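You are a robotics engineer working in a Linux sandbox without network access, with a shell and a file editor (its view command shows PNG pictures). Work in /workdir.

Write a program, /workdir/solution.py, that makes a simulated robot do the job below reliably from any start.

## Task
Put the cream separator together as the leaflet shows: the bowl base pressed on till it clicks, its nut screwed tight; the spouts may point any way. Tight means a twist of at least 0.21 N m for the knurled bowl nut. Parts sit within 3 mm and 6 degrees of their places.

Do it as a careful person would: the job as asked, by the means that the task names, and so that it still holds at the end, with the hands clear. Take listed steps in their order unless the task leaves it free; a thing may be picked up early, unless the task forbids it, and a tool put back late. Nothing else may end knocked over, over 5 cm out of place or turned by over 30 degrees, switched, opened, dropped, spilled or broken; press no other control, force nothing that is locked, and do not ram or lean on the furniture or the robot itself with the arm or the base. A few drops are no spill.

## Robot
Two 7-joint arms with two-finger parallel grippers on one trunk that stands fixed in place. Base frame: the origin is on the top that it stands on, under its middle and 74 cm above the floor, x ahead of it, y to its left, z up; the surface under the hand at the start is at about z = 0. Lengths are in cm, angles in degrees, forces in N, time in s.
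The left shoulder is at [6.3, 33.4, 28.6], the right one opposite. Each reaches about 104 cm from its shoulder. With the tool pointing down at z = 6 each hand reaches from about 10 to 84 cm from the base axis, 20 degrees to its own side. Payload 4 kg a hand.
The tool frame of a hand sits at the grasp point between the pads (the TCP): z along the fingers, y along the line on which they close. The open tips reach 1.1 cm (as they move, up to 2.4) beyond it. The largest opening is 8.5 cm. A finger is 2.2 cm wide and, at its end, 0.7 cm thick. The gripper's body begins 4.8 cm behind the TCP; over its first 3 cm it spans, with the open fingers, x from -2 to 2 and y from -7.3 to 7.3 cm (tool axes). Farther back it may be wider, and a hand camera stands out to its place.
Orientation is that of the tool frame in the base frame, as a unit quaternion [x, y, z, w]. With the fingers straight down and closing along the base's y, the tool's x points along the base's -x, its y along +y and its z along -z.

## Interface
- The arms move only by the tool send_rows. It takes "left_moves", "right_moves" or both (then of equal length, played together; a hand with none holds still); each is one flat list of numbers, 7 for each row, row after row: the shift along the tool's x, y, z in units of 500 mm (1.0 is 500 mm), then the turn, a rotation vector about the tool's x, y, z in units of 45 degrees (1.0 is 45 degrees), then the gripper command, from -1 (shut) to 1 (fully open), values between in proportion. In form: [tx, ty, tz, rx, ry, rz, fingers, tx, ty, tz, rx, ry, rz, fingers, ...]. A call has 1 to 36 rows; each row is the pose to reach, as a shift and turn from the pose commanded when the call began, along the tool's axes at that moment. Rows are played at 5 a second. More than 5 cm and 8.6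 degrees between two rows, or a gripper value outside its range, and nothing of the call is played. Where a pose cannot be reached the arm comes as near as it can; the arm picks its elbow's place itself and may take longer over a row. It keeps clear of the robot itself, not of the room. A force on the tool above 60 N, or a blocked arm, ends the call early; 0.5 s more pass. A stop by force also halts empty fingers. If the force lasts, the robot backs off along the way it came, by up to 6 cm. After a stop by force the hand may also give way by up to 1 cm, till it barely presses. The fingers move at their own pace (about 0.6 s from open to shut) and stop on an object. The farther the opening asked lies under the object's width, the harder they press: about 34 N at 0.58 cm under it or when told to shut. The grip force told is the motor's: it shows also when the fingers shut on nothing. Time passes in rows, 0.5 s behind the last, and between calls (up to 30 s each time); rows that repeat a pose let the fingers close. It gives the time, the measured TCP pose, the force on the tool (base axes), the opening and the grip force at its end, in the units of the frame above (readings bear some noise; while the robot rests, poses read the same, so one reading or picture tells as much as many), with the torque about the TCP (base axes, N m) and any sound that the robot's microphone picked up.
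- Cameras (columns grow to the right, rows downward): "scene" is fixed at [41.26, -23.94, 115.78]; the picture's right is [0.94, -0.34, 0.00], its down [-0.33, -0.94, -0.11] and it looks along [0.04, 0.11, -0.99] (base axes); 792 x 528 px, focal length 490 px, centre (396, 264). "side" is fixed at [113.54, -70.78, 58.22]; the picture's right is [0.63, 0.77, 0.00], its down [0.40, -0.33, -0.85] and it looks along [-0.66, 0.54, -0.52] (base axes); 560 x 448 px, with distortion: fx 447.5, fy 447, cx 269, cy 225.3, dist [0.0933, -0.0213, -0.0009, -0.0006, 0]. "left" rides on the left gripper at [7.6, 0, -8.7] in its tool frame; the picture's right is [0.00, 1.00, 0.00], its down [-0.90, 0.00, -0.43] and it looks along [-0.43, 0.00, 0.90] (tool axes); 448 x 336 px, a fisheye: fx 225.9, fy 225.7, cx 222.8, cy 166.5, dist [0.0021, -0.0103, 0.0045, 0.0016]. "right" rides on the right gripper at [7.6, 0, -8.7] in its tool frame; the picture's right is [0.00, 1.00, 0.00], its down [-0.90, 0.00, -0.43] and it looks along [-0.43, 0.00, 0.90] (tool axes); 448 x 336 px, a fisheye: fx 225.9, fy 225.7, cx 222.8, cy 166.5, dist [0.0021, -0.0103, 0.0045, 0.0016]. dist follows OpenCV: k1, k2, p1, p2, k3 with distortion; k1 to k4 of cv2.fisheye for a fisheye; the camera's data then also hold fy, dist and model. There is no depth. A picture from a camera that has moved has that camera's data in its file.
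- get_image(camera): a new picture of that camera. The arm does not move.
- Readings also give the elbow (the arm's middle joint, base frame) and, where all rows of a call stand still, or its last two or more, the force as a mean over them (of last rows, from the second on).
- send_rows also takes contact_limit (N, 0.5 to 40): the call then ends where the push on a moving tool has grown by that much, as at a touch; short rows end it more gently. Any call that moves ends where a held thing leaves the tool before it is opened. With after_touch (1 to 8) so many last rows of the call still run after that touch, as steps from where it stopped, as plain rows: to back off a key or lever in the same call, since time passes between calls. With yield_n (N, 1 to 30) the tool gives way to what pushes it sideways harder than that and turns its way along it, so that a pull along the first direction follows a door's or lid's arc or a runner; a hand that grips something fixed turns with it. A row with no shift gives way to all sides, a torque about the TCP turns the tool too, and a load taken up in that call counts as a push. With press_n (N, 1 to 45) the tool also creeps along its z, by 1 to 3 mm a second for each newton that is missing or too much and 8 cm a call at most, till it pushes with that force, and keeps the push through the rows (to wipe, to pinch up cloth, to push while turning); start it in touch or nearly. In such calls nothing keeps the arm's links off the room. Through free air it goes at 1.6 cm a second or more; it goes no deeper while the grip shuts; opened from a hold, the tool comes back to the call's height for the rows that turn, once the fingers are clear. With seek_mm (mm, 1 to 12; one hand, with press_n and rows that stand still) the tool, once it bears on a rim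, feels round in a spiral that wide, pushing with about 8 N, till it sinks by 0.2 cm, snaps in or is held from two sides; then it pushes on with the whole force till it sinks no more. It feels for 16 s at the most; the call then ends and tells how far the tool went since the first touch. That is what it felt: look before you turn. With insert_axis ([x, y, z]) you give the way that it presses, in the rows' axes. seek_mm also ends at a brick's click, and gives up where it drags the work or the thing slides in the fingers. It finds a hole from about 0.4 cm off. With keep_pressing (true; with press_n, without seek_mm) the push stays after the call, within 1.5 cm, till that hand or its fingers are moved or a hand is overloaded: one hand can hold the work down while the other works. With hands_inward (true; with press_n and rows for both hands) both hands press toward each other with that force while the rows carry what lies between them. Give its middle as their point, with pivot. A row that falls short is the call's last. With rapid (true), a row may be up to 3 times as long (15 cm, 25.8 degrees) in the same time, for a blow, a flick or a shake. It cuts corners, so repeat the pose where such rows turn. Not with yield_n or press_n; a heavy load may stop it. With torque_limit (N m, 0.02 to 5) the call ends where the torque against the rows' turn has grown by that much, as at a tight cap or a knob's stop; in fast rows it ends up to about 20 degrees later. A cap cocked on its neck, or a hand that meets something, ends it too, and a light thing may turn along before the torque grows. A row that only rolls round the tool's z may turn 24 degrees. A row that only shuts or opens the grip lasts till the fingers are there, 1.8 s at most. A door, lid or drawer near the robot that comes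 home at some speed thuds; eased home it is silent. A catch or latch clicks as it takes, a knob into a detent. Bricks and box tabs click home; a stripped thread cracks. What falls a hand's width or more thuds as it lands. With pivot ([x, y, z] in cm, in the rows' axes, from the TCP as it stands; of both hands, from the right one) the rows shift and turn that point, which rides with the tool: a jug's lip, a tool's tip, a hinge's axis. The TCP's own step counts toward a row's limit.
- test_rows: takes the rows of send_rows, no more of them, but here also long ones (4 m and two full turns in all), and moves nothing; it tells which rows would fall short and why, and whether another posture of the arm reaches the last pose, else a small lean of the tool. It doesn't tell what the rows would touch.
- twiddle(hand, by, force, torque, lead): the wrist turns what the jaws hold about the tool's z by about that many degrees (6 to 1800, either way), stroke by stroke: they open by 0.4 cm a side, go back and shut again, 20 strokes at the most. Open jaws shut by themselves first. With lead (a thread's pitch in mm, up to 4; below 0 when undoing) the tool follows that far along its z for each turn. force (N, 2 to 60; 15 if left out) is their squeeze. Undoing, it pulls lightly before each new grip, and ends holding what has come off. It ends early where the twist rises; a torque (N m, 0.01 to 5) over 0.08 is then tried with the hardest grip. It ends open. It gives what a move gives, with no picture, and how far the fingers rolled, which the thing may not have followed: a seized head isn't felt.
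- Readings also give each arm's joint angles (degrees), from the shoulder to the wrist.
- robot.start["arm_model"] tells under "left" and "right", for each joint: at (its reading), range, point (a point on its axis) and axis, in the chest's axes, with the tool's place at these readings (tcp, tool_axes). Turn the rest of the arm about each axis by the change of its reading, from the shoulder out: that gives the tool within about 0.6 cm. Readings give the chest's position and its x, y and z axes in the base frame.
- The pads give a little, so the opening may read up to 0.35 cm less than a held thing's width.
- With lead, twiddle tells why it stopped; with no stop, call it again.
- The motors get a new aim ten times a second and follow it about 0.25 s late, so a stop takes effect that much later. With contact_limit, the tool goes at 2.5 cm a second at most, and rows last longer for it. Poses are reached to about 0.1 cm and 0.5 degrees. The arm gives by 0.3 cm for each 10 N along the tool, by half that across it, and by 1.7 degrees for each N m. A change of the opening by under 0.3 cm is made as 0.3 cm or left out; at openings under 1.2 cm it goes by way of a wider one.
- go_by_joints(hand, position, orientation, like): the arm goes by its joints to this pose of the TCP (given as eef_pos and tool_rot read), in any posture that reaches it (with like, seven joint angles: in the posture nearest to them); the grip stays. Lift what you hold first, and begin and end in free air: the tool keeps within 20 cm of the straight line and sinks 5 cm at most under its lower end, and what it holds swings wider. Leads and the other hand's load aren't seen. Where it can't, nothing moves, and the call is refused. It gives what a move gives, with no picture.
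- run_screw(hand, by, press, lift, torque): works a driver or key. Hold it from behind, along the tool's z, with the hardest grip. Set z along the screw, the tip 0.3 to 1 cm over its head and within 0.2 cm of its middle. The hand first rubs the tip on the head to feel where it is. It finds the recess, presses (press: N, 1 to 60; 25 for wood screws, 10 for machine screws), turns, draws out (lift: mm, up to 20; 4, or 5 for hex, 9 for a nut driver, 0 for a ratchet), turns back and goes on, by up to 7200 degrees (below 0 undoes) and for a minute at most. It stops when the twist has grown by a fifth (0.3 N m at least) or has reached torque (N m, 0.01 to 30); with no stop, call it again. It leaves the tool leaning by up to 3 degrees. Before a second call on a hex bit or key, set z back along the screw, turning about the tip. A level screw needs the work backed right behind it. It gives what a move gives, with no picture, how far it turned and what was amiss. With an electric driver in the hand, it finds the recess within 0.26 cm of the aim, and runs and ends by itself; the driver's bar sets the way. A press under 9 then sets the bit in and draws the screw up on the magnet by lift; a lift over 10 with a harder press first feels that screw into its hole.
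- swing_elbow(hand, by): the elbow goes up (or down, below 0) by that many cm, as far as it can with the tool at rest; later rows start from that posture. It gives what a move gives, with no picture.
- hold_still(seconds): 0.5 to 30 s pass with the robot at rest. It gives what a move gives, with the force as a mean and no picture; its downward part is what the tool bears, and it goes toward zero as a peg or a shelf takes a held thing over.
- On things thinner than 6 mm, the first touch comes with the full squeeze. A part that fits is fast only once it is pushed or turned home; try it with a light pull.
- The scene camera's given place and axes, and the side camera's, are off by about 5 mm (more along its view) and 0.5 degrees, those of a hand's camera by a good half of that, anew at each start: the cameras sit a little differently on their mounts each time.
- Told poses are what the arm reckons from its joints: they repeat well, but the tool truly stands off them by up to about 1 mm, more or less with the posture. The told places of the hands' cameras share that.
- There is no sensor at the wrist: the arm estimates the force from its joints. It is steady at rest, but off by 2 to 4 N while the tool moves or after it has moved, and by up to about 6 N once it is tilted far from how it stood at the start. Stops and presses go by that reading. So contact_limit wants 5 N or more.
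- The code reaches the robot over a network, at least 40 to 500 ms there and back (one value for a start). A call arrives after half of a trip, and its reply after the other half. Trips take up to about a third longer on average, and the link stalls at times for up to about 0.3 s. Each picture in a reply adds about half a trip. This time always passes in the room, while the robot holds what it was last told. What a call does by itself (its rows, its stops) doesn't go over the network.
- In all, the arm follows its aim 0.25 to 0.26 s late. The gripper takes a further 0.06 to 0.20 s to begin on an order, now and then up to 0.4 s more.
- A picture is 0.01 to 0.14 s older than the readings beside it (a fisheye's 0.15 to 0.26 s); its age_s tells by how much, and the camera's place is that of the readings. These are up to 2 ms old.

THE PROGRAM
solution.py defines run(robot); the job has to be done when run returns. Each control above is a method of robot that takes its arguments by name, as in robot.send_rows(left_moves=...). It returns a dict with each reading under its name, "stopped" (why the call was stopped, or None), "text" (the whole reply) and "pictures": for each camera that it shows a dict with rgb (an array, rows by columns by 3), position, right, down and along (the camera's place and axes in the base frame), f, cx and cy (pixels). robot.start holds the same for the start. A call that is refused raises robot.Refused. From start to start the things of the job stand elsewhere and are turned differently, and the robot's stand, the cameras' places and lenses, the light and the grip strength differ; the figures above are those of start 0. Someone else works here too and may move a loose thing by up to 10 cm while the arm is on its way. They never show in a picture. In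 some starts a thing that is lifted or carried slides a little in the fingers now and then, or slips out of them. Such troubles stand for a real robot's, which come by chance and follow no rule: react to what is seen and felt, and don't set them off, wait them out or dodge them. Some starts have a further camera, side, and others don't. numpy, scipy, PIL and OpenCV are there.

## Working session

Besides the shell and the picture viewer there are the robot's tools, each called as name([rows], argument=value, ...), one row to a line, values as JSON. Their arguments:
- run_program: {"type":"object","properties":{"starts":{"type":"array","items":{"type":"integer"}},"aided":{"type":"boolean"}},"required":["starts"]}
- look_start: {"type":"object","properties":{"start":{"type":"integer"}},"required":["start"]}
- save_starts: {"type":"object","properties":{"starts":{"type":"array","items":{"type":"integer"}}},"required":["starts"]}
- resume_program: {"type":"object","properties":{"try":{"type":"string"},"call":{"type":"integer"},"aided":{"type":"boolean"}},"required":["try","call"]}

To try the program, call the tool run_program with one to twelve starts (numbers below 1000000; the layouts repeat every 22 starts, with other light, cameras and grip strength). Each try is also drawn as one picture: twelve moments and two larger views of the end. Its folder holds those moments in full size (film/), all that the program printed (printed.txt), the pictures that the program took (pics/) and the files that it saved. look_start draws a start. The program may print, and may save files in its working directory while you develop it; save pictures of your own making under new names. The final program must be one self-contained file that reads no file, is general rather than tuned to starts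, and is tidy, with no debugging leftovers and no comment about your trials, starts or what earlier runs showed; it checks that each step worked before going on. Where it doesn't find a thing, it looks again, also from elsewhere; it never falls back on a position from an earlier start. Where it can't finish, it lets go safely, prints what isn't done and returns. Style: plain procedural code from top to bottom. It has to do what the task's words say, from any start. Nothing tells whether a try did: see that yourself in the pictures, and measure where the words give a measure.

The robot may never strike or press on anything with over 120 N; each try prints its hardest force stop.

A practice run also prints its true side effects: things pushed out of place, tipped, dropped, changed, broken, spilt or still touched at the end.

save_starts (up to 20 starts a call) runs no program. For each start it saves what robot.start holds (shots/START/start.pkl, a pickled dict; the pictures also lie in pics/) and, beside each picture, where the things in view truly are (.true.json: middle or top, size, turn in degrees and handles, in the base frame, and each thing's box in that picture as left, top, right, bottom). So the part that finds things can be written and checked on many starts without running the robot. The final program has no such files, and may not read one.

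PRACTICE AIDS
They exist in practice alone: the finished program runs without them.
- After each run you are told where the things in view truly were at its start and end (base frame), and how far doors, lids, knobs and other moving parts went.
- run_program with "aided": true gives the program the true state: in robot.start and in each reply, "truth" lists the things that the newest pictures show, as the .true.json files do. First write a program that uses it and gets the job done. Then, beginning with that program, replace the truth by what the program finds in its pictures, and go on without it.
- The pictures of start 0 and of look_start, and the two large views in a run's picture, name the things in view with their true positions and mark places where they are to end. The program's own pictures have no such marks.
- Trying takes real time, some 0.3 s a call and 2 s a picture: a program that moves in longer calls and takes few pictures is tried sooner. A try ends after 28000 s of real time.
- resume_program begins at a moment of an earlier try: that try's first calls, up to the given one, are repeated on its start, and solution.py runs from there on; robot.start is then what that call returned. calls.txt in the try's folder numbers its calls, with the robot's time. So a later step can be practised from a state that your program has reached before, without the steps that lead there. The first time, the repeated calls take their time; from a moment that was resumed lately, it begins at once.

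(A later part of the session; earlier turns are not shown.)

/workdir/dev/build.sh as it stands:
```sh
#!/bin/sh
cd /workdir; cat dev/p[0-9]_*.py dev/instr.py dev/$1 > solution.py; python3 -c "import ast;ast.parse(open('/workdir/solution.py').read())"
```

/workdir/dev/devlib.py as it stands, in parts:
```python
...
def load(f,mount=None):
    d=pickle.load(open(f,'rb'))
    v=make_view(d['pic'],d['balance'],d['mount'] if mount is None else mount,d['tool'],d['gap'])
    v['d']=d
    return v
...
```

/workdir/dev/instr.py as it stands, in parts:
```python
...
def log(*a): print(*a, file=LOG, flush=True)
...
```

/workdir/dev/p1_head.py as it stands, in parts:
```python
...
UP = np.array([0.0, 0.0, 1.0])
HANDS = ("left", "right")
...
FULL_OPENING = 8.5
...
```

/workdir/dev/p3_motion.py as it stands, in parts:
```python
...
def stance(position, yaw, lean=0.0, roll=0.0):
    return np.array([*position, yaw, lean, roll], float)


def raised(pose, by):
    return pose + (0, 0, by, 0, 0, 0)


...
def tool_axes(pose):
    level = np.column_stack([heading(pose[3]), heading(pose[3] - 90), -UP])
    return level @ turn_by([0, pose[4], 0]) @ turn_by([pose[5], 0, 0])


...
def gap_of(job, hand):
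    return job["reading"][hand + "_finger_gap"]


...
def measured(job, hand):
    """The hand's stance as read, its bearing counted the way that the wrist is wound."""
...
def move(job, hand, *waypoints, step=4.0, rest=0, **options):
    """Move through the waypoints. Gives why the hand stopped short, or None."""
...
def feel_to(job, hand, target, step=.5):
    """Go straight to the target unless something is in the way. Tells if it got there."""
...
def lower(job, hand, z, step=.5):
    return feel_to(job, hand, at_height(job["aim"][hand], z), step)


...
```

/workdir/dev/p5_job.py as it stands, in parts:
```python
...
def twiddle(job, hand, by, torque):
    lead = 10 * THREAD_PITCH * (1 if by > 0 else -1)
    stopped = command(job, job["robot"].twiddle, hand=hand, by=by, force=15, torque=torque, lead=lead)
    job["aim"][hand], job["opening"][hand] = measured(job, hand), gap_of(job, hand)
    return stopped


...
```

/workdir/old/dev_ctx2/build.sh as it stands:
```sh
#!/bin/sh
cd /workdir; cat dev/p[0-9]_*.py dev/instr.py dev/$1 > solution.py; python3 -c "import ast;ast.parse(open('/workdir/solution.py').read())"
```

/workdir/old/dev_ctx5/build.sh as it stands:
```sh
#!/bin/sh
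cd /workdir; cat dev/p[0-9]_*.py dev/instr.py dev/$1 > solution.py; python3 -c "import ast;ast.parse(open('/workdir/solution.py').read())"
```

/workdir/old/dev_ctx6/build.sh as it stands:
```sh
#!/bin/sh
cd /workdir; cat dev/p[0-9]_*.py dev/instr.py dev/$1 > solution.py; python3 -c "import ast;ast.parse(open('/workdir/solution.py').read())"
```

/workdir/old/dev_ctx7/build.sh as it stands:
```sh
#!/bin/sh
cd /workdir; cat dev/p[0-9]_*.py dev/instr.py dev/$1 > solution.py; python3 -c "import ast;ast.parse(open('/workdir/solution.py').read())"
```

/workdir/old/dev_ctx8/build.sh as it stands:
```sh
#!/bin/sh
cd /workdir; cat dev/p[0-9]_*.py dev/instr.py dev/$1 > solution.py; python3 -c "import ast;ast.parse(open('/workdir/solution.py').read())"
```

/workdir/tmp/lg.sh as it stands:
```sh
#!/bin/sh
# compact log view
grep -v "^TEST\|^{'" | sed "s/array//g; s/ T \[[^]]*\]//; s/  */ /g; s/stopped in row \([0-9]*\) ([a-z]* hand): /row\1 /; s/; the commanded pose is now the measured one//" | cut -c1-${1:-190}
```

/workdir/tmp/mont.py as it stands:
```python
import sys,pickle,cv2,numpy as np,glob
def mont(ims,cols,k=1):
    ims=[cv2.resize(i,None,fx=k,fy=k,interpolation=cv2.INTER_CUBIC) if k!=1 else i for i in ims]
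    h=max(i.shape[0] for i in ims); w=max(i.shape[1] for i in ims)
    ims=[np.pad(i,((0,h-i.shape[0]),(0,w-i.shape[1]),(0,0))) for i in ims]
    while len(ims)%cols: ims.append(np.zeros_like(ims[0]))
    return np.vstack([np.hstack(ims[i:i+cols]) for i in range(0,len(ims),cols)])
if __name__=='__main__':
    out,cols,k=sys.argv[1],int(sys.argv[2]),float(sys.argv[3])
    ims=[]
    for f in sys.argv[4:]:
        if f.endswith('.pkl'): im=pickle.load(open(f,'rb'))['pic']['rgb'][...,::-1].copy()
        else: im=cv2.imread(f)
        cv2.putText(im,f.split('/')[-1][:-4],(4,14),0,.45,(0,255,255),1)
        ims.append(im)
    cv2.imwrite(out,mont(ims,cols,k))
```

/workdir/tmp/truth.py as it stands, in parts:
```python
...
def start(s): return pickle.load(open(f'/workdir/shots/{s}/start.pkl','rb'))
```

View /workdir/tmp/m0.png

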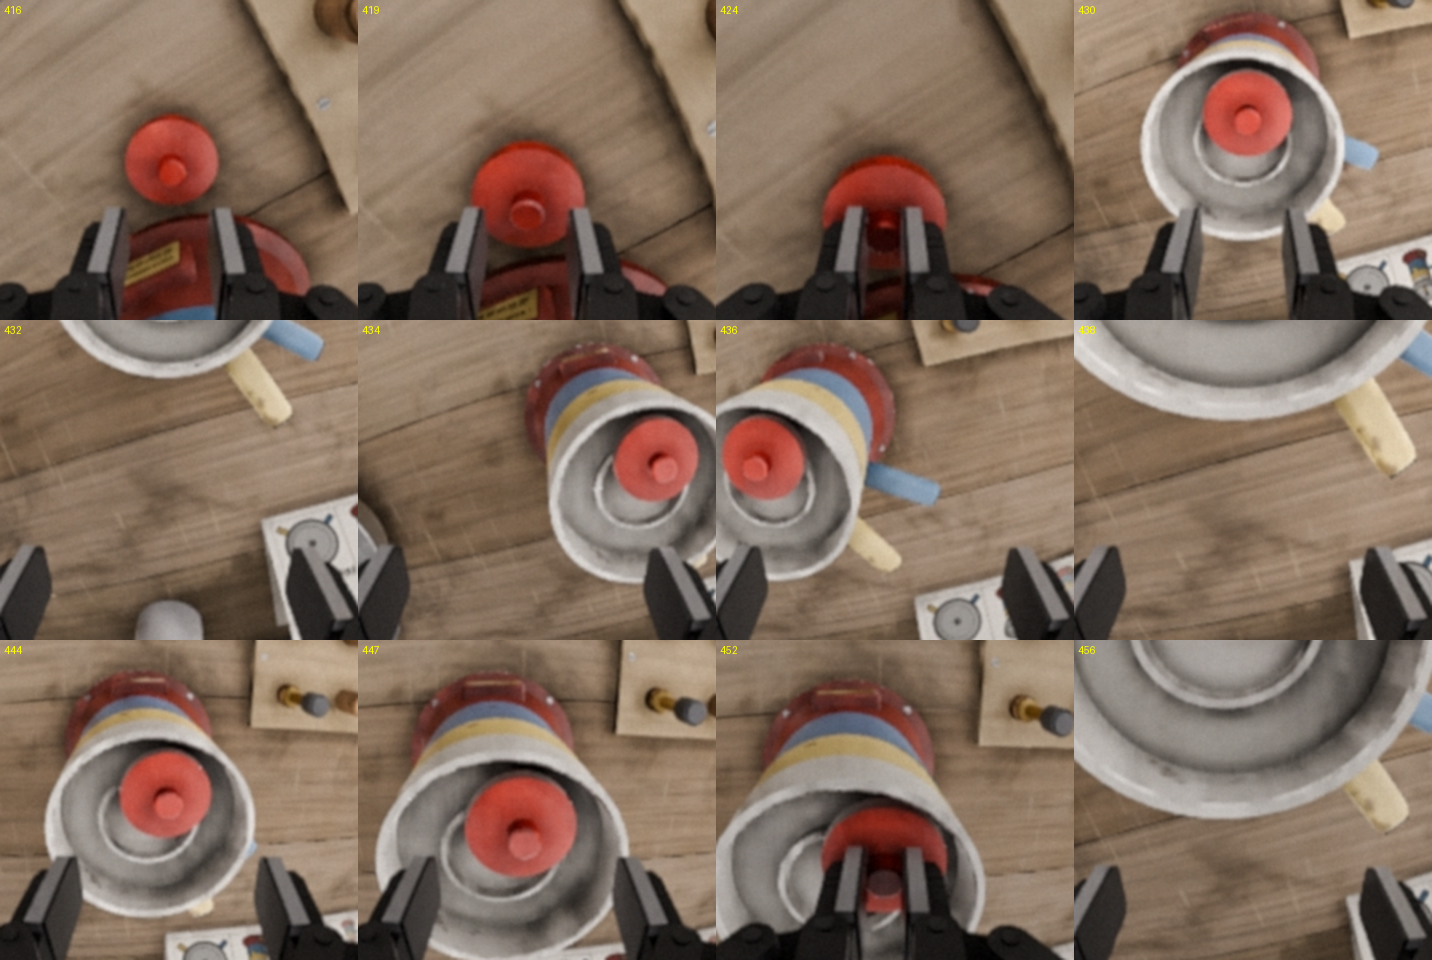

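View /workdir/tmp/m1.png

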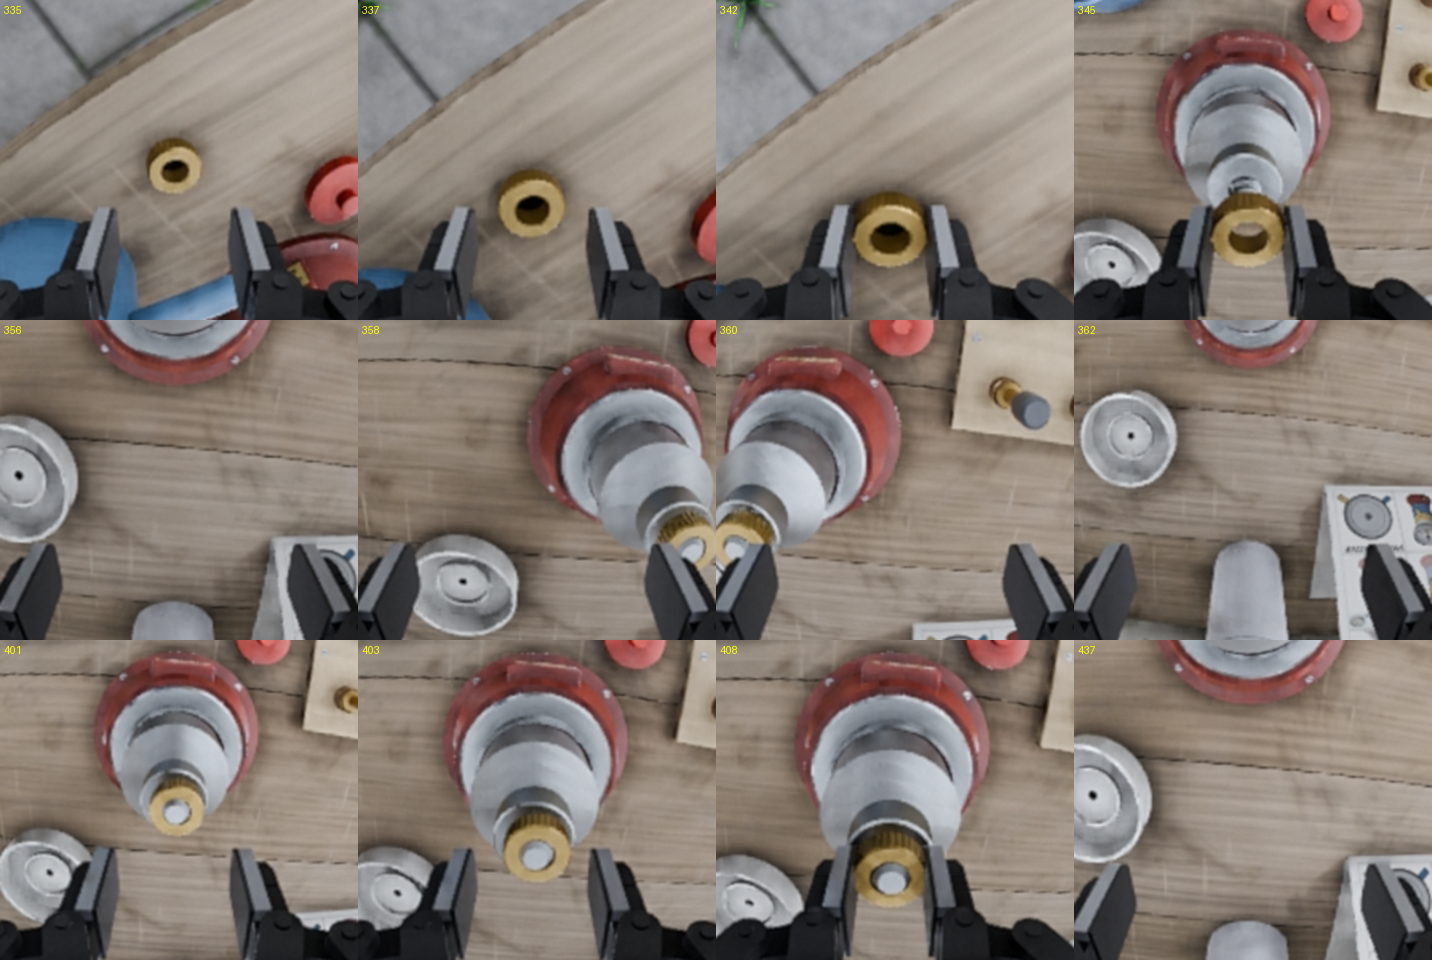

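```bash
cd /workdir; cat dev/e0.py; sh dev/build.sh e0.py; grep -h "^tighten" runs/0[12]*/log.txt | cut -c1-200 | sed 's/[0-9.]* [0-9.]* [0-9.]* [0-9.-]*$//' | sort | uniq -c | sort -rn | head -20
```

```text
     41 tighten the twist at the wrist rose to the torque asked for 
      1 tighten the twist at the wrist rose to the torque asked for 1.129999999999999
      1 tighten the twist at the wrist rose to the torque asked for 1.0 -0.01786711973418953 -0.01786711973418953 -0.056361478494519446
      1 tighten the twist at the wrist rose to the torque asked for 0.75
      1 tighten the twist at the wrist rose to the torque asked for 0.0 -0.07084676837875037 -0.07084676837875037 -0.025654993254335068
```

run_program(starts=[163,167], aided=true)

```text
start 163: the program ran to its end; ended at 1160 s after 476 calls; force stops 0; side effects: none; picture: runs/029_start163/film.png
truly, at the start (base frame, cm): bowl distributor middle [37.5, -35.2, 3.0], turned 101.0 degrees; bowl disc middle [79.2, -30.7, 3.5], turned 135.0 degrees; bowl disc middle [73.9, -25.4, 3.5], turned 135.0 degrees; bowl disc middle [68.6, -20.1, 3.5], turned 135.0 degrees; bowl disc middle [63.3, -14.8, 3.5], turned 135.0 degrees; bowl disc middle [73.9, -36.1, 3.5], turned 135.0 degrees; bowl disc middle [68.6, -30.8, 3.5], turned 135.0 degrees; bowl disc middle [63.3, -25.5, 3.5], turned 135.0 degrees; necked disc middle [45.5, -45.1, 1.7], turned 165.0 degrees; bowl hood middle [70.0, -48.7, 3.9], turned 146.0 degrees; skim milk spout middle [44.0, 3.9, 3.7], turned -43.0 degrees; cream spout middle [31.4, 18.9, 2.4], turned -45.0 degrees; float chamber middle [29.2, -4.1, 1.7], turned 124.0 degrees; milk float middle [53.6, -8.8, 1.2], turned 148.0 degrees; milk tank middle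 [15.3, 7.4, 3.6], turned 128.0 degrees; tap plug middle [57.9, -20.2, 5.1], turned 135.0 degrees
truly, at the end (base frame, cm): bowl distributor middle [43.1, -13.4, 10.7], turned 149.0 degrees; bowl disc middle [43.2, -13.5, 11.8], turned 164.0 degrees; bowl disc middle [43.2, -13.5, 10.8], turned 168.0 degrees; bowl disc middle [43.1, -13.4, 9.8], turned 160.0 degrees; bowl disc middle [43.1, -13.4, 8.8], turned 168.0 degrees; bowl disc middle [43.2, -13.5, 11.3], turned 151.0 degrees; bowl disc middle [43.2, -13.4, 10.3], turned 166.0 degrees; bowl disc middle [43.1, -13.4, 9.3], turned 173.0 degrees; necked disc middle [43.2, -13.5, 13.0], turned -153.0 degrees; bowl hood middle [43.1, -13.4, 11.6], turned -173.0 degrees; skim milk spout middle [43.6, -16.5, 9.3], turned -81.0 degrees; cream spout middle [41.9, -16.2, 14.8], turned -114.0 degrees; float chamber middle [43.1, -13.3, 18.3], turned 56.0 degrees; milk float middle [43.1, -13.4, 18.7], turned 164.0 degrees; milk tank middle [43.1, -13.4, 23.0], turned 83.0 degrees; tap plug middle [43.1, -13.5, 24.1], turned 160.0 degrees
The separator is put together.

start 167: the program ran to its end; ended at 900 s after 434 calls; force stops 0; side effects: none; picture: runs/029_start167/film.png
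truly, at the start (base frame, cm): bowl distributor middle [38.0, -53.7, 3.0], turned 77.0 degrees; bowl disc middle [54.3, -67.8, 3.5], turned 90.0 degrees; bowl disc middle [54.3, -60.3, 3.5], turned 90.0 degrees; bowl disc middle [54.3, -52.8, 3.5], turned 90.0 degrees; bowl disc middle [54.3, -45.3, 3.5], turned 90.0 degrees; bowl disc middle [46.7, -67.8, 3.5], turned 90.0 degrees; bowl disc middle [46.7, -60.3, 3.5], turned 90.0 degrees; bowl disc middle [46.7, -52.8, 3.5], turned 90.0 degrees; necked disc middle [30.9, -63.0, 1.7], turned 53.0 degrees; bowl hood middle [36.7, -76.5, 3.9], turned 113.0 degrees; skim milk spout middle [54.5, -20.5, 3.7], turned -103.0 degrees; cream spout middle [50.6, 6.3, 2.4], turned -87.0 degrees; float chamber middle [24.4, -17.2, 1.7], turned 99.0 degrees; milk float middle [50.8, -36.7, 1.2], turned 87.0 degrees; milk tank middle [27.1, 3.7, 3.6], turned 86.0 degrees; tap plug middle [46.7, -45.3, 5.1], turned 90.0 degrees
truly, at the end (base frame, cm): bowl distributor middle [41.0, -30.0, 10.7], turned 114.0 degrees; bowl disc middle [41.1, -30.0, 11.8], turned 134.0 degrees; bowl disc middle [41.0, -30.0, 10.8], turned 156.0 degrees; bowl disc middle [41.0, -30.0, 9.8], turned 140.0 degrees; bowl disc middle [41.0, -30.0, 8.8], turned 51.0 degrees; bowl disc middle [41.1, -30.0, 11.3], turned 140.0 degrees; bowl disc middle [41.0, -30.0, 10.3], turned 140.0 degrees; bowl disc middle [41.0, -30.0, 9.3], turned 141.0 degrees; necked disc middle [41.1, -30.0, 13.0], turned 111.0 degrees; bowl hood middle [41.0, -30.0, 11.6], turned 173.0 degrees; skim milk spout middle [39.2, -32.5, 9.3], turned -125.0 degrees; cream spout middle [39.2, -32.6, 14.8], turned -125.0 degrees; float chamber middle [41.0, -30.1, 18.3], turned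 48.0 degrees; milk float middle [41.1, -30.0, 18.7], turned 112.0 degrees; milk tank middle [41.1, -30.1, 23.0], turned 28.0 degrees; tap plug middle [41.1, -30.1, 24.1], turned 112.0 degrees
The separator is put together.
```

```bash
cd /workdir; awk '/== fit nut/,/== fit skim/' runs/029_start167/log.txt | tmp/lg.sh 330 | tail -14; awk '/== fit float 0/,/== fit tank/' runs/029_start163/log.txt | tmp/lg.sh 230 | grep -v "^ #" | head -50
cat > solution.py <<'E'
def run(robot):
    print(robot.start['text'])
    r = robot.twiddle(hand='right', by=1800, force=15, torque=.3, lead=2.0)
    print(r['text']); print({k: v for k, v in r.items() if k not in ('text', 'pictures') and not k.startswith('left')})
    robot.get_image(camera='right')
E
```

```text
 #292 t=511.4 r [ 41.02 -30.01 19.37 5.84 -0.11 0.01] F [-0.4, -0.3, -0.1] gap 2.81 32.6 J [-41 26 -62 112 27 58 -28] ['row4 touch']
down nut 0 False (([ 41.03, -29.95, 16.71]), ([-0., -0., 1.])) rest 16.7
 #293 t=573.2 r [ 41.04 -30.03 18.89 -144.36 -0.14 -0.44] F [-2.9, 1.8, 0.2] gap 4.2 0.0 J [ 18 14 17 114 -6 52 -142] ['fingers rolled: 870.0', 'strokes: 6']
 #294 t=577.9 r [ 41.04 -30.07 18.9 5.5 -0.35 -0.21] F [-0.8, 1.6, 1.1] gap 4.2 0.1 J [ -3 15 -10 113 4 52 -3] 
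 #295 t=644.5 r [ 41.07 -30.02 18.35 -224.16 0.21 0.09] F [-1.6, 1.1, 0.3] gap 4.12 0.0 J [ 61 44 93 116 -46 74 -175] ['fingers rolled: 950.0', 'strokes: 6']
 #296 t=649.1 r [ 41.09 -30.07 18.36 -69.8 0.04 -0.25] F [-1.4, 1.4, -1.0] gap 4.12 0.0 J [ 45 20 52 115 -19 54 -53] 
 #297 t=651.8 r [ 41.04 -30.03 18.36 5.27 -0.35 -0.21] F [-0.5, 1.6, 1.9] gap 4.12 0.1 J [ 32 16 34 115 -11 52 13] 
 #298 t=683.3 r [ 41.04 -29.97 18.23 -121.02 0.14 -0.21] F [-1.1, 1.7, -0.3] gap 3.92 0.0 J [ 50 22 59 116 -23 55 -100] ['fingers rolled: 359.0', 'strokes: 4', 'stopped: the twist at the wrist rose to the torque asked for']
tighten the twist at the wrist rose to the torque asked for 2179.0 1.2100000000000009 1.2100000000000009 1.1400000000000006
 #299 t=684.6 r [ 41.04 -29.97 18.23 -121.02 0.14 -0.21] F [-1.0, 1.6, -0.4] gap 4.32 0.2 J [ 50 22 59 116 -23 55 -100] 
 #300 t=685.6 r [ 40.98 -29.98 21.28 -120.92 0.14 -0.21] F [-1.6, 1.5, -1.8] gap 4.32 0.0 J [ 53 18 62 113 -19 60 -104] 
 #301 t=686.5 r [ 41. -30. 21.24 -121.02 0.04 -0.16] F [-1.7, 1.5, -1.9] gap 4.32 0.1 J [ 52 19 61 113 -19 60 -104] 
seated nut 1 [ 0. 0.02 -0.14] tilt 0.5 match 0.70
== fit skim spout 0
== fit float 0
plan float right [12.38 0. 0. ] 4.9
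spot float [53.58 -8.97 0. ] [(([53.62, -8.96, 0. ]), 0.8)]
plan float right [12.36 0. 0. ] 4.9
spot float [53.62 -8.96 0. ] [(([53.63, -8.98, 0. ]), 0.69)]
 true in tool milk float [-0.03 -0.13 2.72] tilt 0 [53.6, -8.8, 1.2]
gripped float [53.63 -8.98 0. ] [53.63 -8.93 0. ] [0. 0. 1.] 0.7 gap 1.37
 true in tool milk float [-0.04 -0.07 2.77] tilt 0 [43.1, -13.5, 23.2]
steady float [-0.02 0.07 0.11] match 0.69
hold float (([-0.03, 0.01, 3.92]), ([ 0., -0., -1.])) shift [-0.01 0.07 0.11] turn 0.2 match 0.69
down float 0 False (([ 43.21, -13.46, 17.52]), ([-0., 0., 1.])) rest 17.5
seated float 1 [-0. 0.05 -0.14] tilt 0.7 match 0.75
== fit tank 0
```

resume_program(try="028_start167", call=311, aided=true)

```text
start 167: the program ran to its end; ended at 589 s after 2 calls; force stops 0; side effects: sep base is still touched; picture: runs/030_start167/film.png
truly, at the start (base frame, cm): bowl distributor middle [38.0, -53.7, 3.0], turned 77.0 degrees; bowl disc middle [54.3, -67.8, 3.5], turned 90.0 degrees; bowl disc middle [54.3, -60.3, 3.5], turned 90.0 degrees; bowl disc middle [54.3, -52.8, 3.5], turned 90.0 degrees; bowl disc middle [54.3, -45.3, 3.5], turned 90.0 degrees; bowl disc middle [46.7, -67.8, 3.5], turned 90.0 degrees; bowl disc middle [46.7, -60.3, 3.5], turned 90.0 degrees; bowl disc middle [46.7, -52.8, 3.5], turned 90.0 degrees; necked disc middle [30.9, -63.0, 1.7], turned 53.0 degrees; bowl hood middle [36.7, -76.5, 3.9], turned 113.0 degrees; skim milk spout middle [54.5, -20.5, 3.7], turned -103.0 degrees; cream spout middle [50.6, 6.3, 2.4], turned -87.0 degrees; float chamber middle [24.4, -17.2, 1.7], turned 99.0 degrees; milk float middle [50.8, -36.7, 1.2], turned 87.0 degrees; milk tank middle [27.1, 3.7, 3.6], turned 86.0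 degrees; tap plug middle [46.7, -45.3, 5.1], turned 90.0 degrees
truly, at the end (base frame, cm): bowl distributor middle [41.0, -30.0, 10.7], turned 114.0 degrees; bowl disc middle [41.1, -30.0, 11.8], turned 134.0 degrees; bowl disc middle [41.1, -30.0, 10.8], turned 155.0 degrees; bowl disc middle [41.0, -30.0, 9.8], turned 138.0 degrees; bowl disc middle [41.0, -30.0, 8.8], turned 137.0 degrees; bowl disc middle [41.1, -30.0, 11.3], turned 139.0 degrees; bowl disc middle [41.0, -30.0, 10.3], turned 138.0 degrees; bowl disc middle [41.0, -30.0, 9.3], turned 47.0 degrees; necked disc middle [41.1, -30.0, 13.0], turned 111.0 degrees; bowl hood middle [41.0, -29.9, 11.6], turned 176.0 degrees; skim milk spout middle [54.5, -20.5, 3.7], turned -103.0 degrees; cream spout middle [50.6, 6.3, 2.4], turned -87.0 degrees; float chamber middle [24.4, -17.2, 1.7], turned 99.0 degrees; milk float middle [50.8, -36.7, 1.2], turned 87.0 degrees; milk tank middle [27.1, 3.7, 3.6], turned 86.0 degrees; tap plug middle [46.7, -45.3, 5.1], turned 90.0 degrees
t_mean force': [-0.04, 3.23, 0.36], 'right_wrist_torque': [-0.42, 0.25, 0.09], 'right_finger_gap': 0.0, 'right_gripper_force': 24.4, 'right_joint angles': [-14.4, 12.6, -25.5, 117.3, 10.8, 47.6, 17.9], 'right_elbow': [14.51, -35.79, 69.69], 'chest position': [0.01, 0.0, 28.59], 'chest axes': [[1.0, 0.0, 0.0], [0.0, 1.0, 0.0], [0.0, 0.0, 1.0]], 'fingers rolled': 690.0, 'strokes': 5, 'truth': [{'name': 'bowl distributor', 'centre': [41.0, -30.0, 10.7], 'size': [5.2, 4.9, 6.0], 'yaw': 114.0, 'tilt': 0, 'foot_top_z': [7.7, 13.7]}, {'name': 'bowl disc', 'centre': [41.1, -30.0, 11.8], 'size': [5.6, 5.6, 1.9], 'yaw': 134.0, 'tilt': 0, 'foot_top_z': [10.8, 12.8]}, {'name': 'bowl disc', 'centre': [41.1, -30.0, 10.8], 'size': [5.6, 5.6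, 1.9], 'yaw': 155.0, 'tilt': 0, 'foot_top_z': [9.8, 11.8]}, {'name': 'bowl disc', 'centre': [41.0, -30.0, 9.8], 'size': [5.6, 5.6, 1.9], 'yaw': 138.0, 'tilt': 0, 'foot_top_z': [8.9, 10.8]}, {'name': 'bowl disc', 'centre': [41.0, -30.0, 8.8], 'size': [5.6, 5.6, 1.9], 'yaw': 137.0, 'tilt': 0, 'foot_top_z': [7.9, 9.8]}, {'name': 'bowl disc', 'centre': [41.1, -30.0, 11.3], 'size': [5.6, 5.6, 1.9], 'yaw': 139.0, 'tilt': 1, 'foot_top_z': [10.3, 12.3]}, {'name': 'bowl disc', 'centre': [41.0, -30.0, 10.3], 'size': [5.6, 5.6, 1.9], 'yaw': 138.0, 'tilt': 0, 'foot_top_z': [9.3, 11.3]}, {'name': 'bowl disc', 'centre': [41.0, -30.0, 9.3], 'size': [5.6, 5.6, 1.9], 'yaw': 47.0, 'tilt': 0, 'foot_top_z': [8.4, 10.3]}, {'name': 'necked disc', 'centre': [41.1, -30.0, 13.0], 'size': [5.6, 5.6, 3.4], 'yaw': 111.0, 'tilt': 1, 'foot_top_z': [11.3, 14.8]}, {'name': 'bowl hood', 'centre': [41.0, -29.9, 11.6], 'size': [6.8, 6.6, 7.8], 'yaw': 176.0, 'tilt': 0, 'foot_top_z': [7.7, 15.5]}, {'name': 'skim milk spout', 'centre': [54.5, -20.5, 3.7], 'size': [17.5, 11.0, 7.4], 'yaw': -103.0, 'tilt': 0, 'foot_top_z': [0.0, 7.4]}, {'name': 'cream spout', 'centre': [50.6, 6.3, 2.4], 'size': [17.5, 11.0, 4.8], 'yaw': -87.0, 'tilt': 0, 'foot_top_z': [0.0, 4.8]}, {'name': 'float chamber', 'centre': [24.4, -17.2, 1.7], 'size': [11.2, 11.0, 3.4], 'yaw': 99.0, 'tilt': 0, 'foot_top_z': [0.0, 3.4]}, {'name': 'milk float', 'centre': [50.8, -36.7, 1.2], 'size': [4.8, 4.8, 2.3], 'yaw': 87.0, 'tilt': 0, 'foot_top_z': [0.0, 2.3]}, {'name': 'milk tank', 'centre': [27.1, 3.7, 3.6], 'size': [16.5, 16.5, 7.1], 'yaw': 86.0, 'tilt': 0, 'foot_top_z': [0.0, 7.1]}, {'name': 'tap plug', 'centre': [46.7, -45.3, 5.1], 'size': [2.2, 2.2, 7.3], 'yaw': 90.0, 'tilt': 0, 'foot_top_z': [1.4, 8.7]}]}
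```

```bash
cd /workdir; cp old/final_v2.py solution.py; grep -v "^truth\|^left\|^chest" runs/030_start167/printed.txt | cut -c1-600 | head -40; ls runs/030_start167/pics
```

```text
time_s: 527.5
right_eef_pos: [40.83, -29.99, 18.31]
right_tool_rot: [0.998, 0.05, 0.037, 0.014]
right_force: [-3.1, 0.8, 0.7]
right_wrist_torque: [-0.2, 0.08, 0.07]
right_finger_gap: 2.81
right_gripper_force: 32.6
right_joint angles: [-40.0, 23.0, -60.4, 117.1, 29.5, 51.0, -30.7]
right_elbow: [17.71, -43.89, 67.5]
right joints allow a turn about the tool's z of: [170.0, -260.0]
time_s: 588.3
right_eef_pos: [40.65, -29.74, 19.34]
right_tool_rot: [0.952, 0.303, 0.034, 0.027]
right_force: [1.0, 2.3, -1.0]
right_mean force: [-0.04, 3.23, 0.36]
right_wrist_torque: [-0.42, 0.25, 0.09]
right_finger_gap: 0.0
right_gripper_force: 24.4
right_joint angles: [-14.4, 12.6, -25.5, 117.3, 10.8, 47.6, 17.9]
right_elbow: [14.51, -35.79, 69.69]
fingers rolled: 690.0
strokes: 5
stopped: the grip shut on nothing
{'stopped': 'the grip shut on nothing', 'time_s': 588.3, 'right_eef_pos': [40.65, -29.74, 19.34], 'right_tool_rot': [0.952, 0.303, 0.034, 0.027], 'right_force': [1.0, 2.3, -1.0], 'right_mean force': [-0.04, 3.23, 0.36], 'right_wrist_torque': [-0.42, 0.25, 0.09], 'right_finger_gap': 0.0, 'right_gripper_force': 24.4, 'right_joint angles': [-14.4, 12.6, -25.5, 117.3, 10.8, 47.6, 17.9], 'right_elbow': [14.51, -35.79, 69.69], 'chest position': [0.01, 0.0, 28.59], 'chest axes': [[1.0, 0.0, 0.0], [0.0, 1.0, 0.0], [0.0, 0.0, 1.0]], 'fingers rolled': 690.0, 'strokes': 5, 'truth': [{'name': 'bowl distri
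353_right.json
353_right.png
```

```bash
cd /workdir; cat > dev/e8.py <<'E'

def run(robot):
    S = pickle.load(open('/workdir/shots/0/start.pkl', 'rb'))
    job = dict(robot=robot, reading=robot.start, arms=S['arm_model'], aim={}, hand='right',
               opening={'left': FULL_OPENING, 'right': 0}, grip={}, clicked=False, balance={}, mount={}, stack=[], loose=[], centre={}, pegs=[])
    job['reading'] = robot.hold_still(seconds=.5)
    job["aim"] = {hand: measured(job, hand) for hand in HANDS}
    h = 'right'
    log('start', job['aim'][h]); robot.get_image(camera=h)
    log('pull', feel_to(job, h, raised(job['aim'][h], 2.5), .3)); robot.get_image(camera=h)
    yaw = job['aim'][h][3]
    centre = np.array([41.03, -29.96, 0])
    for lean in (-6, 6, -5, 5, -4, 4, -3, 3, -2, 2, 0):
        p = stance(centre + 17.6 * UP, yaw, lean, 0)
        p[:3] -= tool_axes(p) @ (0, 0, 3.2 - .55)
        feel_to(job, h, p)
        ok = lower(job, h, p[2] - 1.9, .15)
        log('LEAN', lean, 'free' if ok else 'contact', 'foot', measured(job, h)[2] - p[2] + 17.6)
        up = feel_to(job, h, p, .3)
        log('   pull', 'free' if up else 'held', measured(job, h)[2] - p[2] + 17.6, gap_of(job, h))
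        if not up: break
    robot.get_image(camera=h)
E
sh dev/build.sh e8.py; python3 - <<'E'
from PIL import Image
ims=[Image.open(f'/workdir/runs/028_start167/pics/{i}_right.png').convert('RGB').crop((180,165,268,245)).resize((616,560),Image.BICUBIC) for i in (342,345)]
M=Image.new('RGB',(1232,560))
for k,im in enumerate(ims): M.paste(im,(616*k,0))
M.save('/workdir/tmp/m0.png')
E
```

```text
(no output)
```

resume_program(try="028_start167", call=311)

```text
start 167: the program ran to its end; ended at 612 s after 43 calls; force stops 0; side effects: sep nut is still touched; picture: runs/031_start167/film.png
truly, at the start (base frame, cm): bowl distributor middle [38.0, -53.7, 3.0], turned 77.0 degrees; bowl disc middle [54.3, -67.8, 3.5], turned 90.0 degrees; bowl disc middle [54.3, -60.3, 3.5], turned 90.0 degrees; bowl disc middle [54.3, -52.8, 3.5], turned 90.0 degrees; bowl disc middle [54.3, -45.3, 3.5], turned 90.0 degrees; bowl disc middle [46.7, -67.8, 3.5], turned 90.0 degrees; bowl disc middle [46.7, -60.3, 3.5], turned 90.0 degrees; bowl disc middle [46.7, -52.8, 3.5], turned 90.0 degrees; necked disc middle [30.9, -63.0, 1.7], turned 53.0 degrees; bowl hood middle [36.7, -76.5, 3.9], turned 113.0 degrees; skim milk spout middle [54.5, -20.5, 3.7], turned -103.0 degrees; cream spout middle [50.6, 6.3, 2.4], turned -87.0 degrees; float chamber middle [24.4, -17.2, 1.7], turned 99.0 degrees; milk float middle [50.8, -36.7, 1.2], turned 87.0 degrees; milk tank middle [27.1, 3.7, 3.6], turned 86.0 degrees; tap plug middle [46.7, -45.3, 5.1], turned 90.0 degrees
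truly, at the end (base frame, cm): bowl hood middle [41.0, -29.9, 11.6], turned 176.0 degrees; skim milk spout middle [54.5, -20.5, 3.7], turned -103.0 degrees; cream spout middle [50.6, 6.3, 2.4], turned -87.0 degrees; float chamber middle [24.4, -17.2, 1.7], turned 99.0 degrees; milk float middle [50.8, -36.7, 1.2], turned 87.0 degrees; milk tank middle [27.1, 3.7, 3.6], turned 86.0 degrees; tap plug middle [46.7, -45.3, 5.1], turned 90.0 degrees; bowl base middle [41.0, -30.0, 11.7], turned 83.0 degrees; knurled bowl nut middle [41.1, -29.9, 18.3], turned -81.0 degrees; oak stave middle [48.0, 80.5, 6.1], turned 90.0 degrees; oak stave middle [40.0, 80.5, 6.1], turned 90.0 degrees; oak stave middle [48.0, 87.5, 6.1], turned 90.0 degrees; oak stave middle [40.0, 87.5, 6.1], turned 90.0 degrees
```

View /workdir/tmp/m0.png

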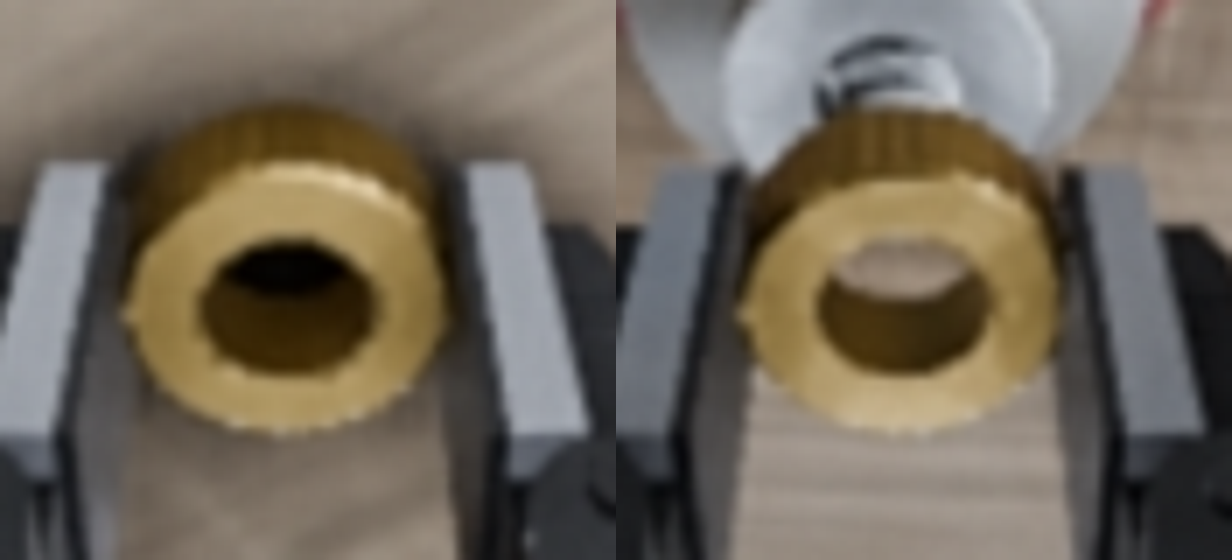

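```bash
cd /workdir; cp old/final_v2.py solution.py; cat runs/031_start167/log.txt | tmp/lg.sh 150 | grep -v "^ #" ; cat runs/031_start167/log.txt | tmp/lg.sh 150 | sed -n '1,14p'; ls runs/031_start167/pics
```

```text
start [ 40.83 -29.99 18.3 5.8 4.15 -1.82]
pull True
LEAN -6 free foot 15.984516977274076
 pull free 17.664516977274076 2.81
LEAN 6 free foot 15.764516977274074
 pull free 17.684516977274075 2.81
LEAN -5 free foot 15.920084050056872
 pull free 17.630084050056873 2.81
LEAN 5 free foot 15.730084050056874
 pull free 17.640084050056874 2.81
LEAN -4 free foot 15.886455266811467
 pull free 17.616455266811467 2.81
LEAN 4 free foot 15.806455266811465
 pull free 17.596455266811464 2.81
LEAN -3 free foot 15.81363173290038
 pull free 17.663631732900377 2.81
LEAN 3 free foot 15.733631732900378
 pull free 17.65363173290038 2.81
LEAN -2 free foot 15.781614308399394
 pull free 17.601614308399395 2.81
LEAN 2 free foot 15.801614308399394
 pull free 17.631614308399396 2.81
LEAN 0 free foot 15.790000000000003
 pull free 17.64 2.81
start [ 40.83 -29.99 18.3 5.8 4.15 -1.82]
 #1 t=531.5 r [ 40.92 -29.99 20.74 5.81 4.38 -1.83] F [-1.5, 1.1, 0.4] gap 2.81 32.7 J [-44 21 -64 115 27 55 -28] 
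pull True
 #2 t=532.8 r [ 41.41 -29.96 20.22 5.85 -5.97 -0.04] F [0.6, 2.8, -0.1] gap 2.81 32.7 J [-37 30 -60 105 26 67 -27] 
 #3 t=535.2 r [ 41.32 -29.98 19.28 5.85 -5.97 -0.04] F [-1.1, 1.3, 1.5] gap 2.81 32.9 J [-36 30 -59 106 27 66 -28] ['row9 touch']
 #4 t=537.5 r [ 41.24 -29.97 18.62 5.96 -5.98 -0.15] F [-3.7, -0.9, 3.8] gap 2.81 32.9 J [-36 31 -58 107 27 65 -28] 
LEAN -6 free foot 15.984516977274076
 #5 t=539.8 r [ 41.38 -29.99 20.3 5.75 -5.85 0.06] F [0.5, 1.8, -1.3] gap 2.81 33.0 J [-37 29 -60 105 26 67 -27] 
 pull free 17.664516977274076 2.81
 #6 t=540.8 r [ 40.86 -29.95 20.28 5.62 6.32 0.15] F [-0.5, 1.7, 1.1] gap 2.81 32.3 J [-46 20 -64 117 25 50 -25] 
 #7 t=544.3 r [ 40.76 -30.03 18.4 5.51 6.09 0.05] F [-2.4, 0.9, 0.3] gap 2.81 32.5 J [-44 22 -61 119 27 47 -28] 
LEAN 6 free foot 15.764516977274074
 #8 t=546.5 r [ 40.79 -29.95 20.32 5.51 6.2 0.05] F [-1.8, -0.7, -0.1] gap 2.81 33.0 J [-47 20 -65 117 25 51 -26] 
 pull free 17.684516977274075 2.81
353_right.json
353_right.png
355_right.json
355_right.png
396_right.json
396_right.png
```

```bash
cd /workdir; cat > dev/e8.py <<'E'

def run(robot):
    S = pickle.load(open('/workdir/shots/0/start.pkl', 'rb'))
    job = dict(robot=robot, reading=robot.start, arms=S['arm_model'], aim={}, hand='right',
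               opening={'left': FULL_OPENING, 'right': 0}, grip={}, clicked=False, balance={}, mount={}, stack=[], loose=[], centre={}, pegs=[])
    job['reading'] = robot.hold_still(seconds=.5)
    job["aim"] = {hand: measured(job, hand) for hand in HANDS}
    h = 'right'
    log('pull', feel_to(job, h, raised(job['aim'][h], 2.5), .3))
    yaw = job['aim'][h][3]
    centre = np.array([41.03, -29.96, 0])
    for high, dx, dy, turn in ((8, 0, 0, 0), (0, -.08, -.08, 0), (0, 0, 0, 60), (0, -.1, 0, -60), (0, 0, -.1, 0)):
        p = stance(centre + (dx, dy, 17.6), yaw + turn, 0, 0)
        p[:3] -= tool_axes(p) @ (0, 0, 3.2 - .55)
        move(job, h, raised(p, high), p, step=1.5)
        ok = lower(job, h, p[2] - 1.9, .1)
        log('TRY', high, dx, dy, turn, 'free' if ok else 'contact', 'foot', measured(job, h)[2] - p[2] + 17.6)
        r = robot.get_image(camera=h)
        log([t for t in r['truth'] if 'nut' in t['name'] or 'base' in t['name'] or 'hood' in t['name']])
        up = feel_to(job, h, p, .3)
        log('   pull', 'free' if up else 'held', measured(job, h)[2] - p[2] + 17.6, gap_of(job, h))
        if not up: break
E
sh dev/build.sh e8.py; python3 tmp/mont.py tmp/m0.png 3 1 runs/031_start167/pics/*_right.png; ls runs/031_start167/film
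```

```text
00_526s.png
01_526s.png
02_554s.png
03_554s.png
04_554s.png
05_554s.png
06_585s.png
07_585s.png
08_585s.png
09_585s.png
10_612s.png
11_612s.png
```

resume_program(try="028_start167", call=311, aided=true)

```text
start 167: the program ran to its end; ended at 580 s after 22 calls; force stops 0; side effects: sep nut is still touched; picture: runs/032_start167/film.png
truly, at the start (base frame, cm): bowl distributor middle [38.0, -53.7, 3.0], turned 77.0 degrees; bowl disc middle [54.3, -67.8, 3.5], turned 90.0 degrees; bowl disc middle [54.3, -60.3, 3.5], turned 90.0 degrees; bowl disc middle [54.3, -52.8, 3.5], turned 90.0 degrees; bowl disc middle [54.3, -45.3, 3.5], turned 90.0 degrees; bowl disc middle [46.7, -67.8, 3.5], turned 90.0 degrees; bowl disc middle [46.7, -60.3, 3.5], turned 90.0 degrees; bowl disc middle [46.7, -52.8, 3.5], turned 90.0 degrees; necked disc middle [30.9, -63.0, 1.7], turned 53.0 degrees; bowl hood middle [36.7, -76.5, 3.9], turned 113.0 degrees; skim milk spout middle [54.5, -20.5, 3.7], turned -103.0 degrees; cream spout middle [50.6, 6.3, 2.4], turned -87.0 degrees; float chamber middle [24.4, -17.2, 1.7], turned 99.0 degrees; milk float middle [50.8, -36.7, 1.2], turned 87.0 degrees; milk tank middle [27.1, 3.7, 3.6], turned 86.0 degrees; tap plug middle [46.7, -45.3, 5.1], turned 90.0 degrees
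truly, at the end (base frame, cm): bowl hood middle [41.0, -29.9, 11.6], turned 176.0 degrees; skim milk spout middle [54.5, -20.5, 3.7], turned -103.0 degrees; cream spout middle [50.6, 6.3, 2.4], turned -87.0 degrees; float chamber middle [24.4, -17.2, 1.7], turned 99.0 degrees; milk float middle [50.8, -36.7, 1.2], turned 87.0 degrees; milk tank middle [27.1, 3.7, 3.6], turned 86.0 degrees; tap plug middle [46.7, -45.3, 5.1], turned 90.0 degrees; bowl base middle [41.0, -30.0, 11.7], turned 83.0 degrees; knurled bowl nut middle [41.1, -30.0, 18.2], turned -77.0 degrees; oak stave middle [48.0, 80.5, 6.1], turned 90.0 degrees; oak stave middle [40.0, 80.5, 6.1], turned 90.0 degrees; oak stave middle [48.0, 87.5, 6.1], turned 90.0 degrees; oak stave middle [40.0, 87.5, 6.1], turned 90.0 degrees
```

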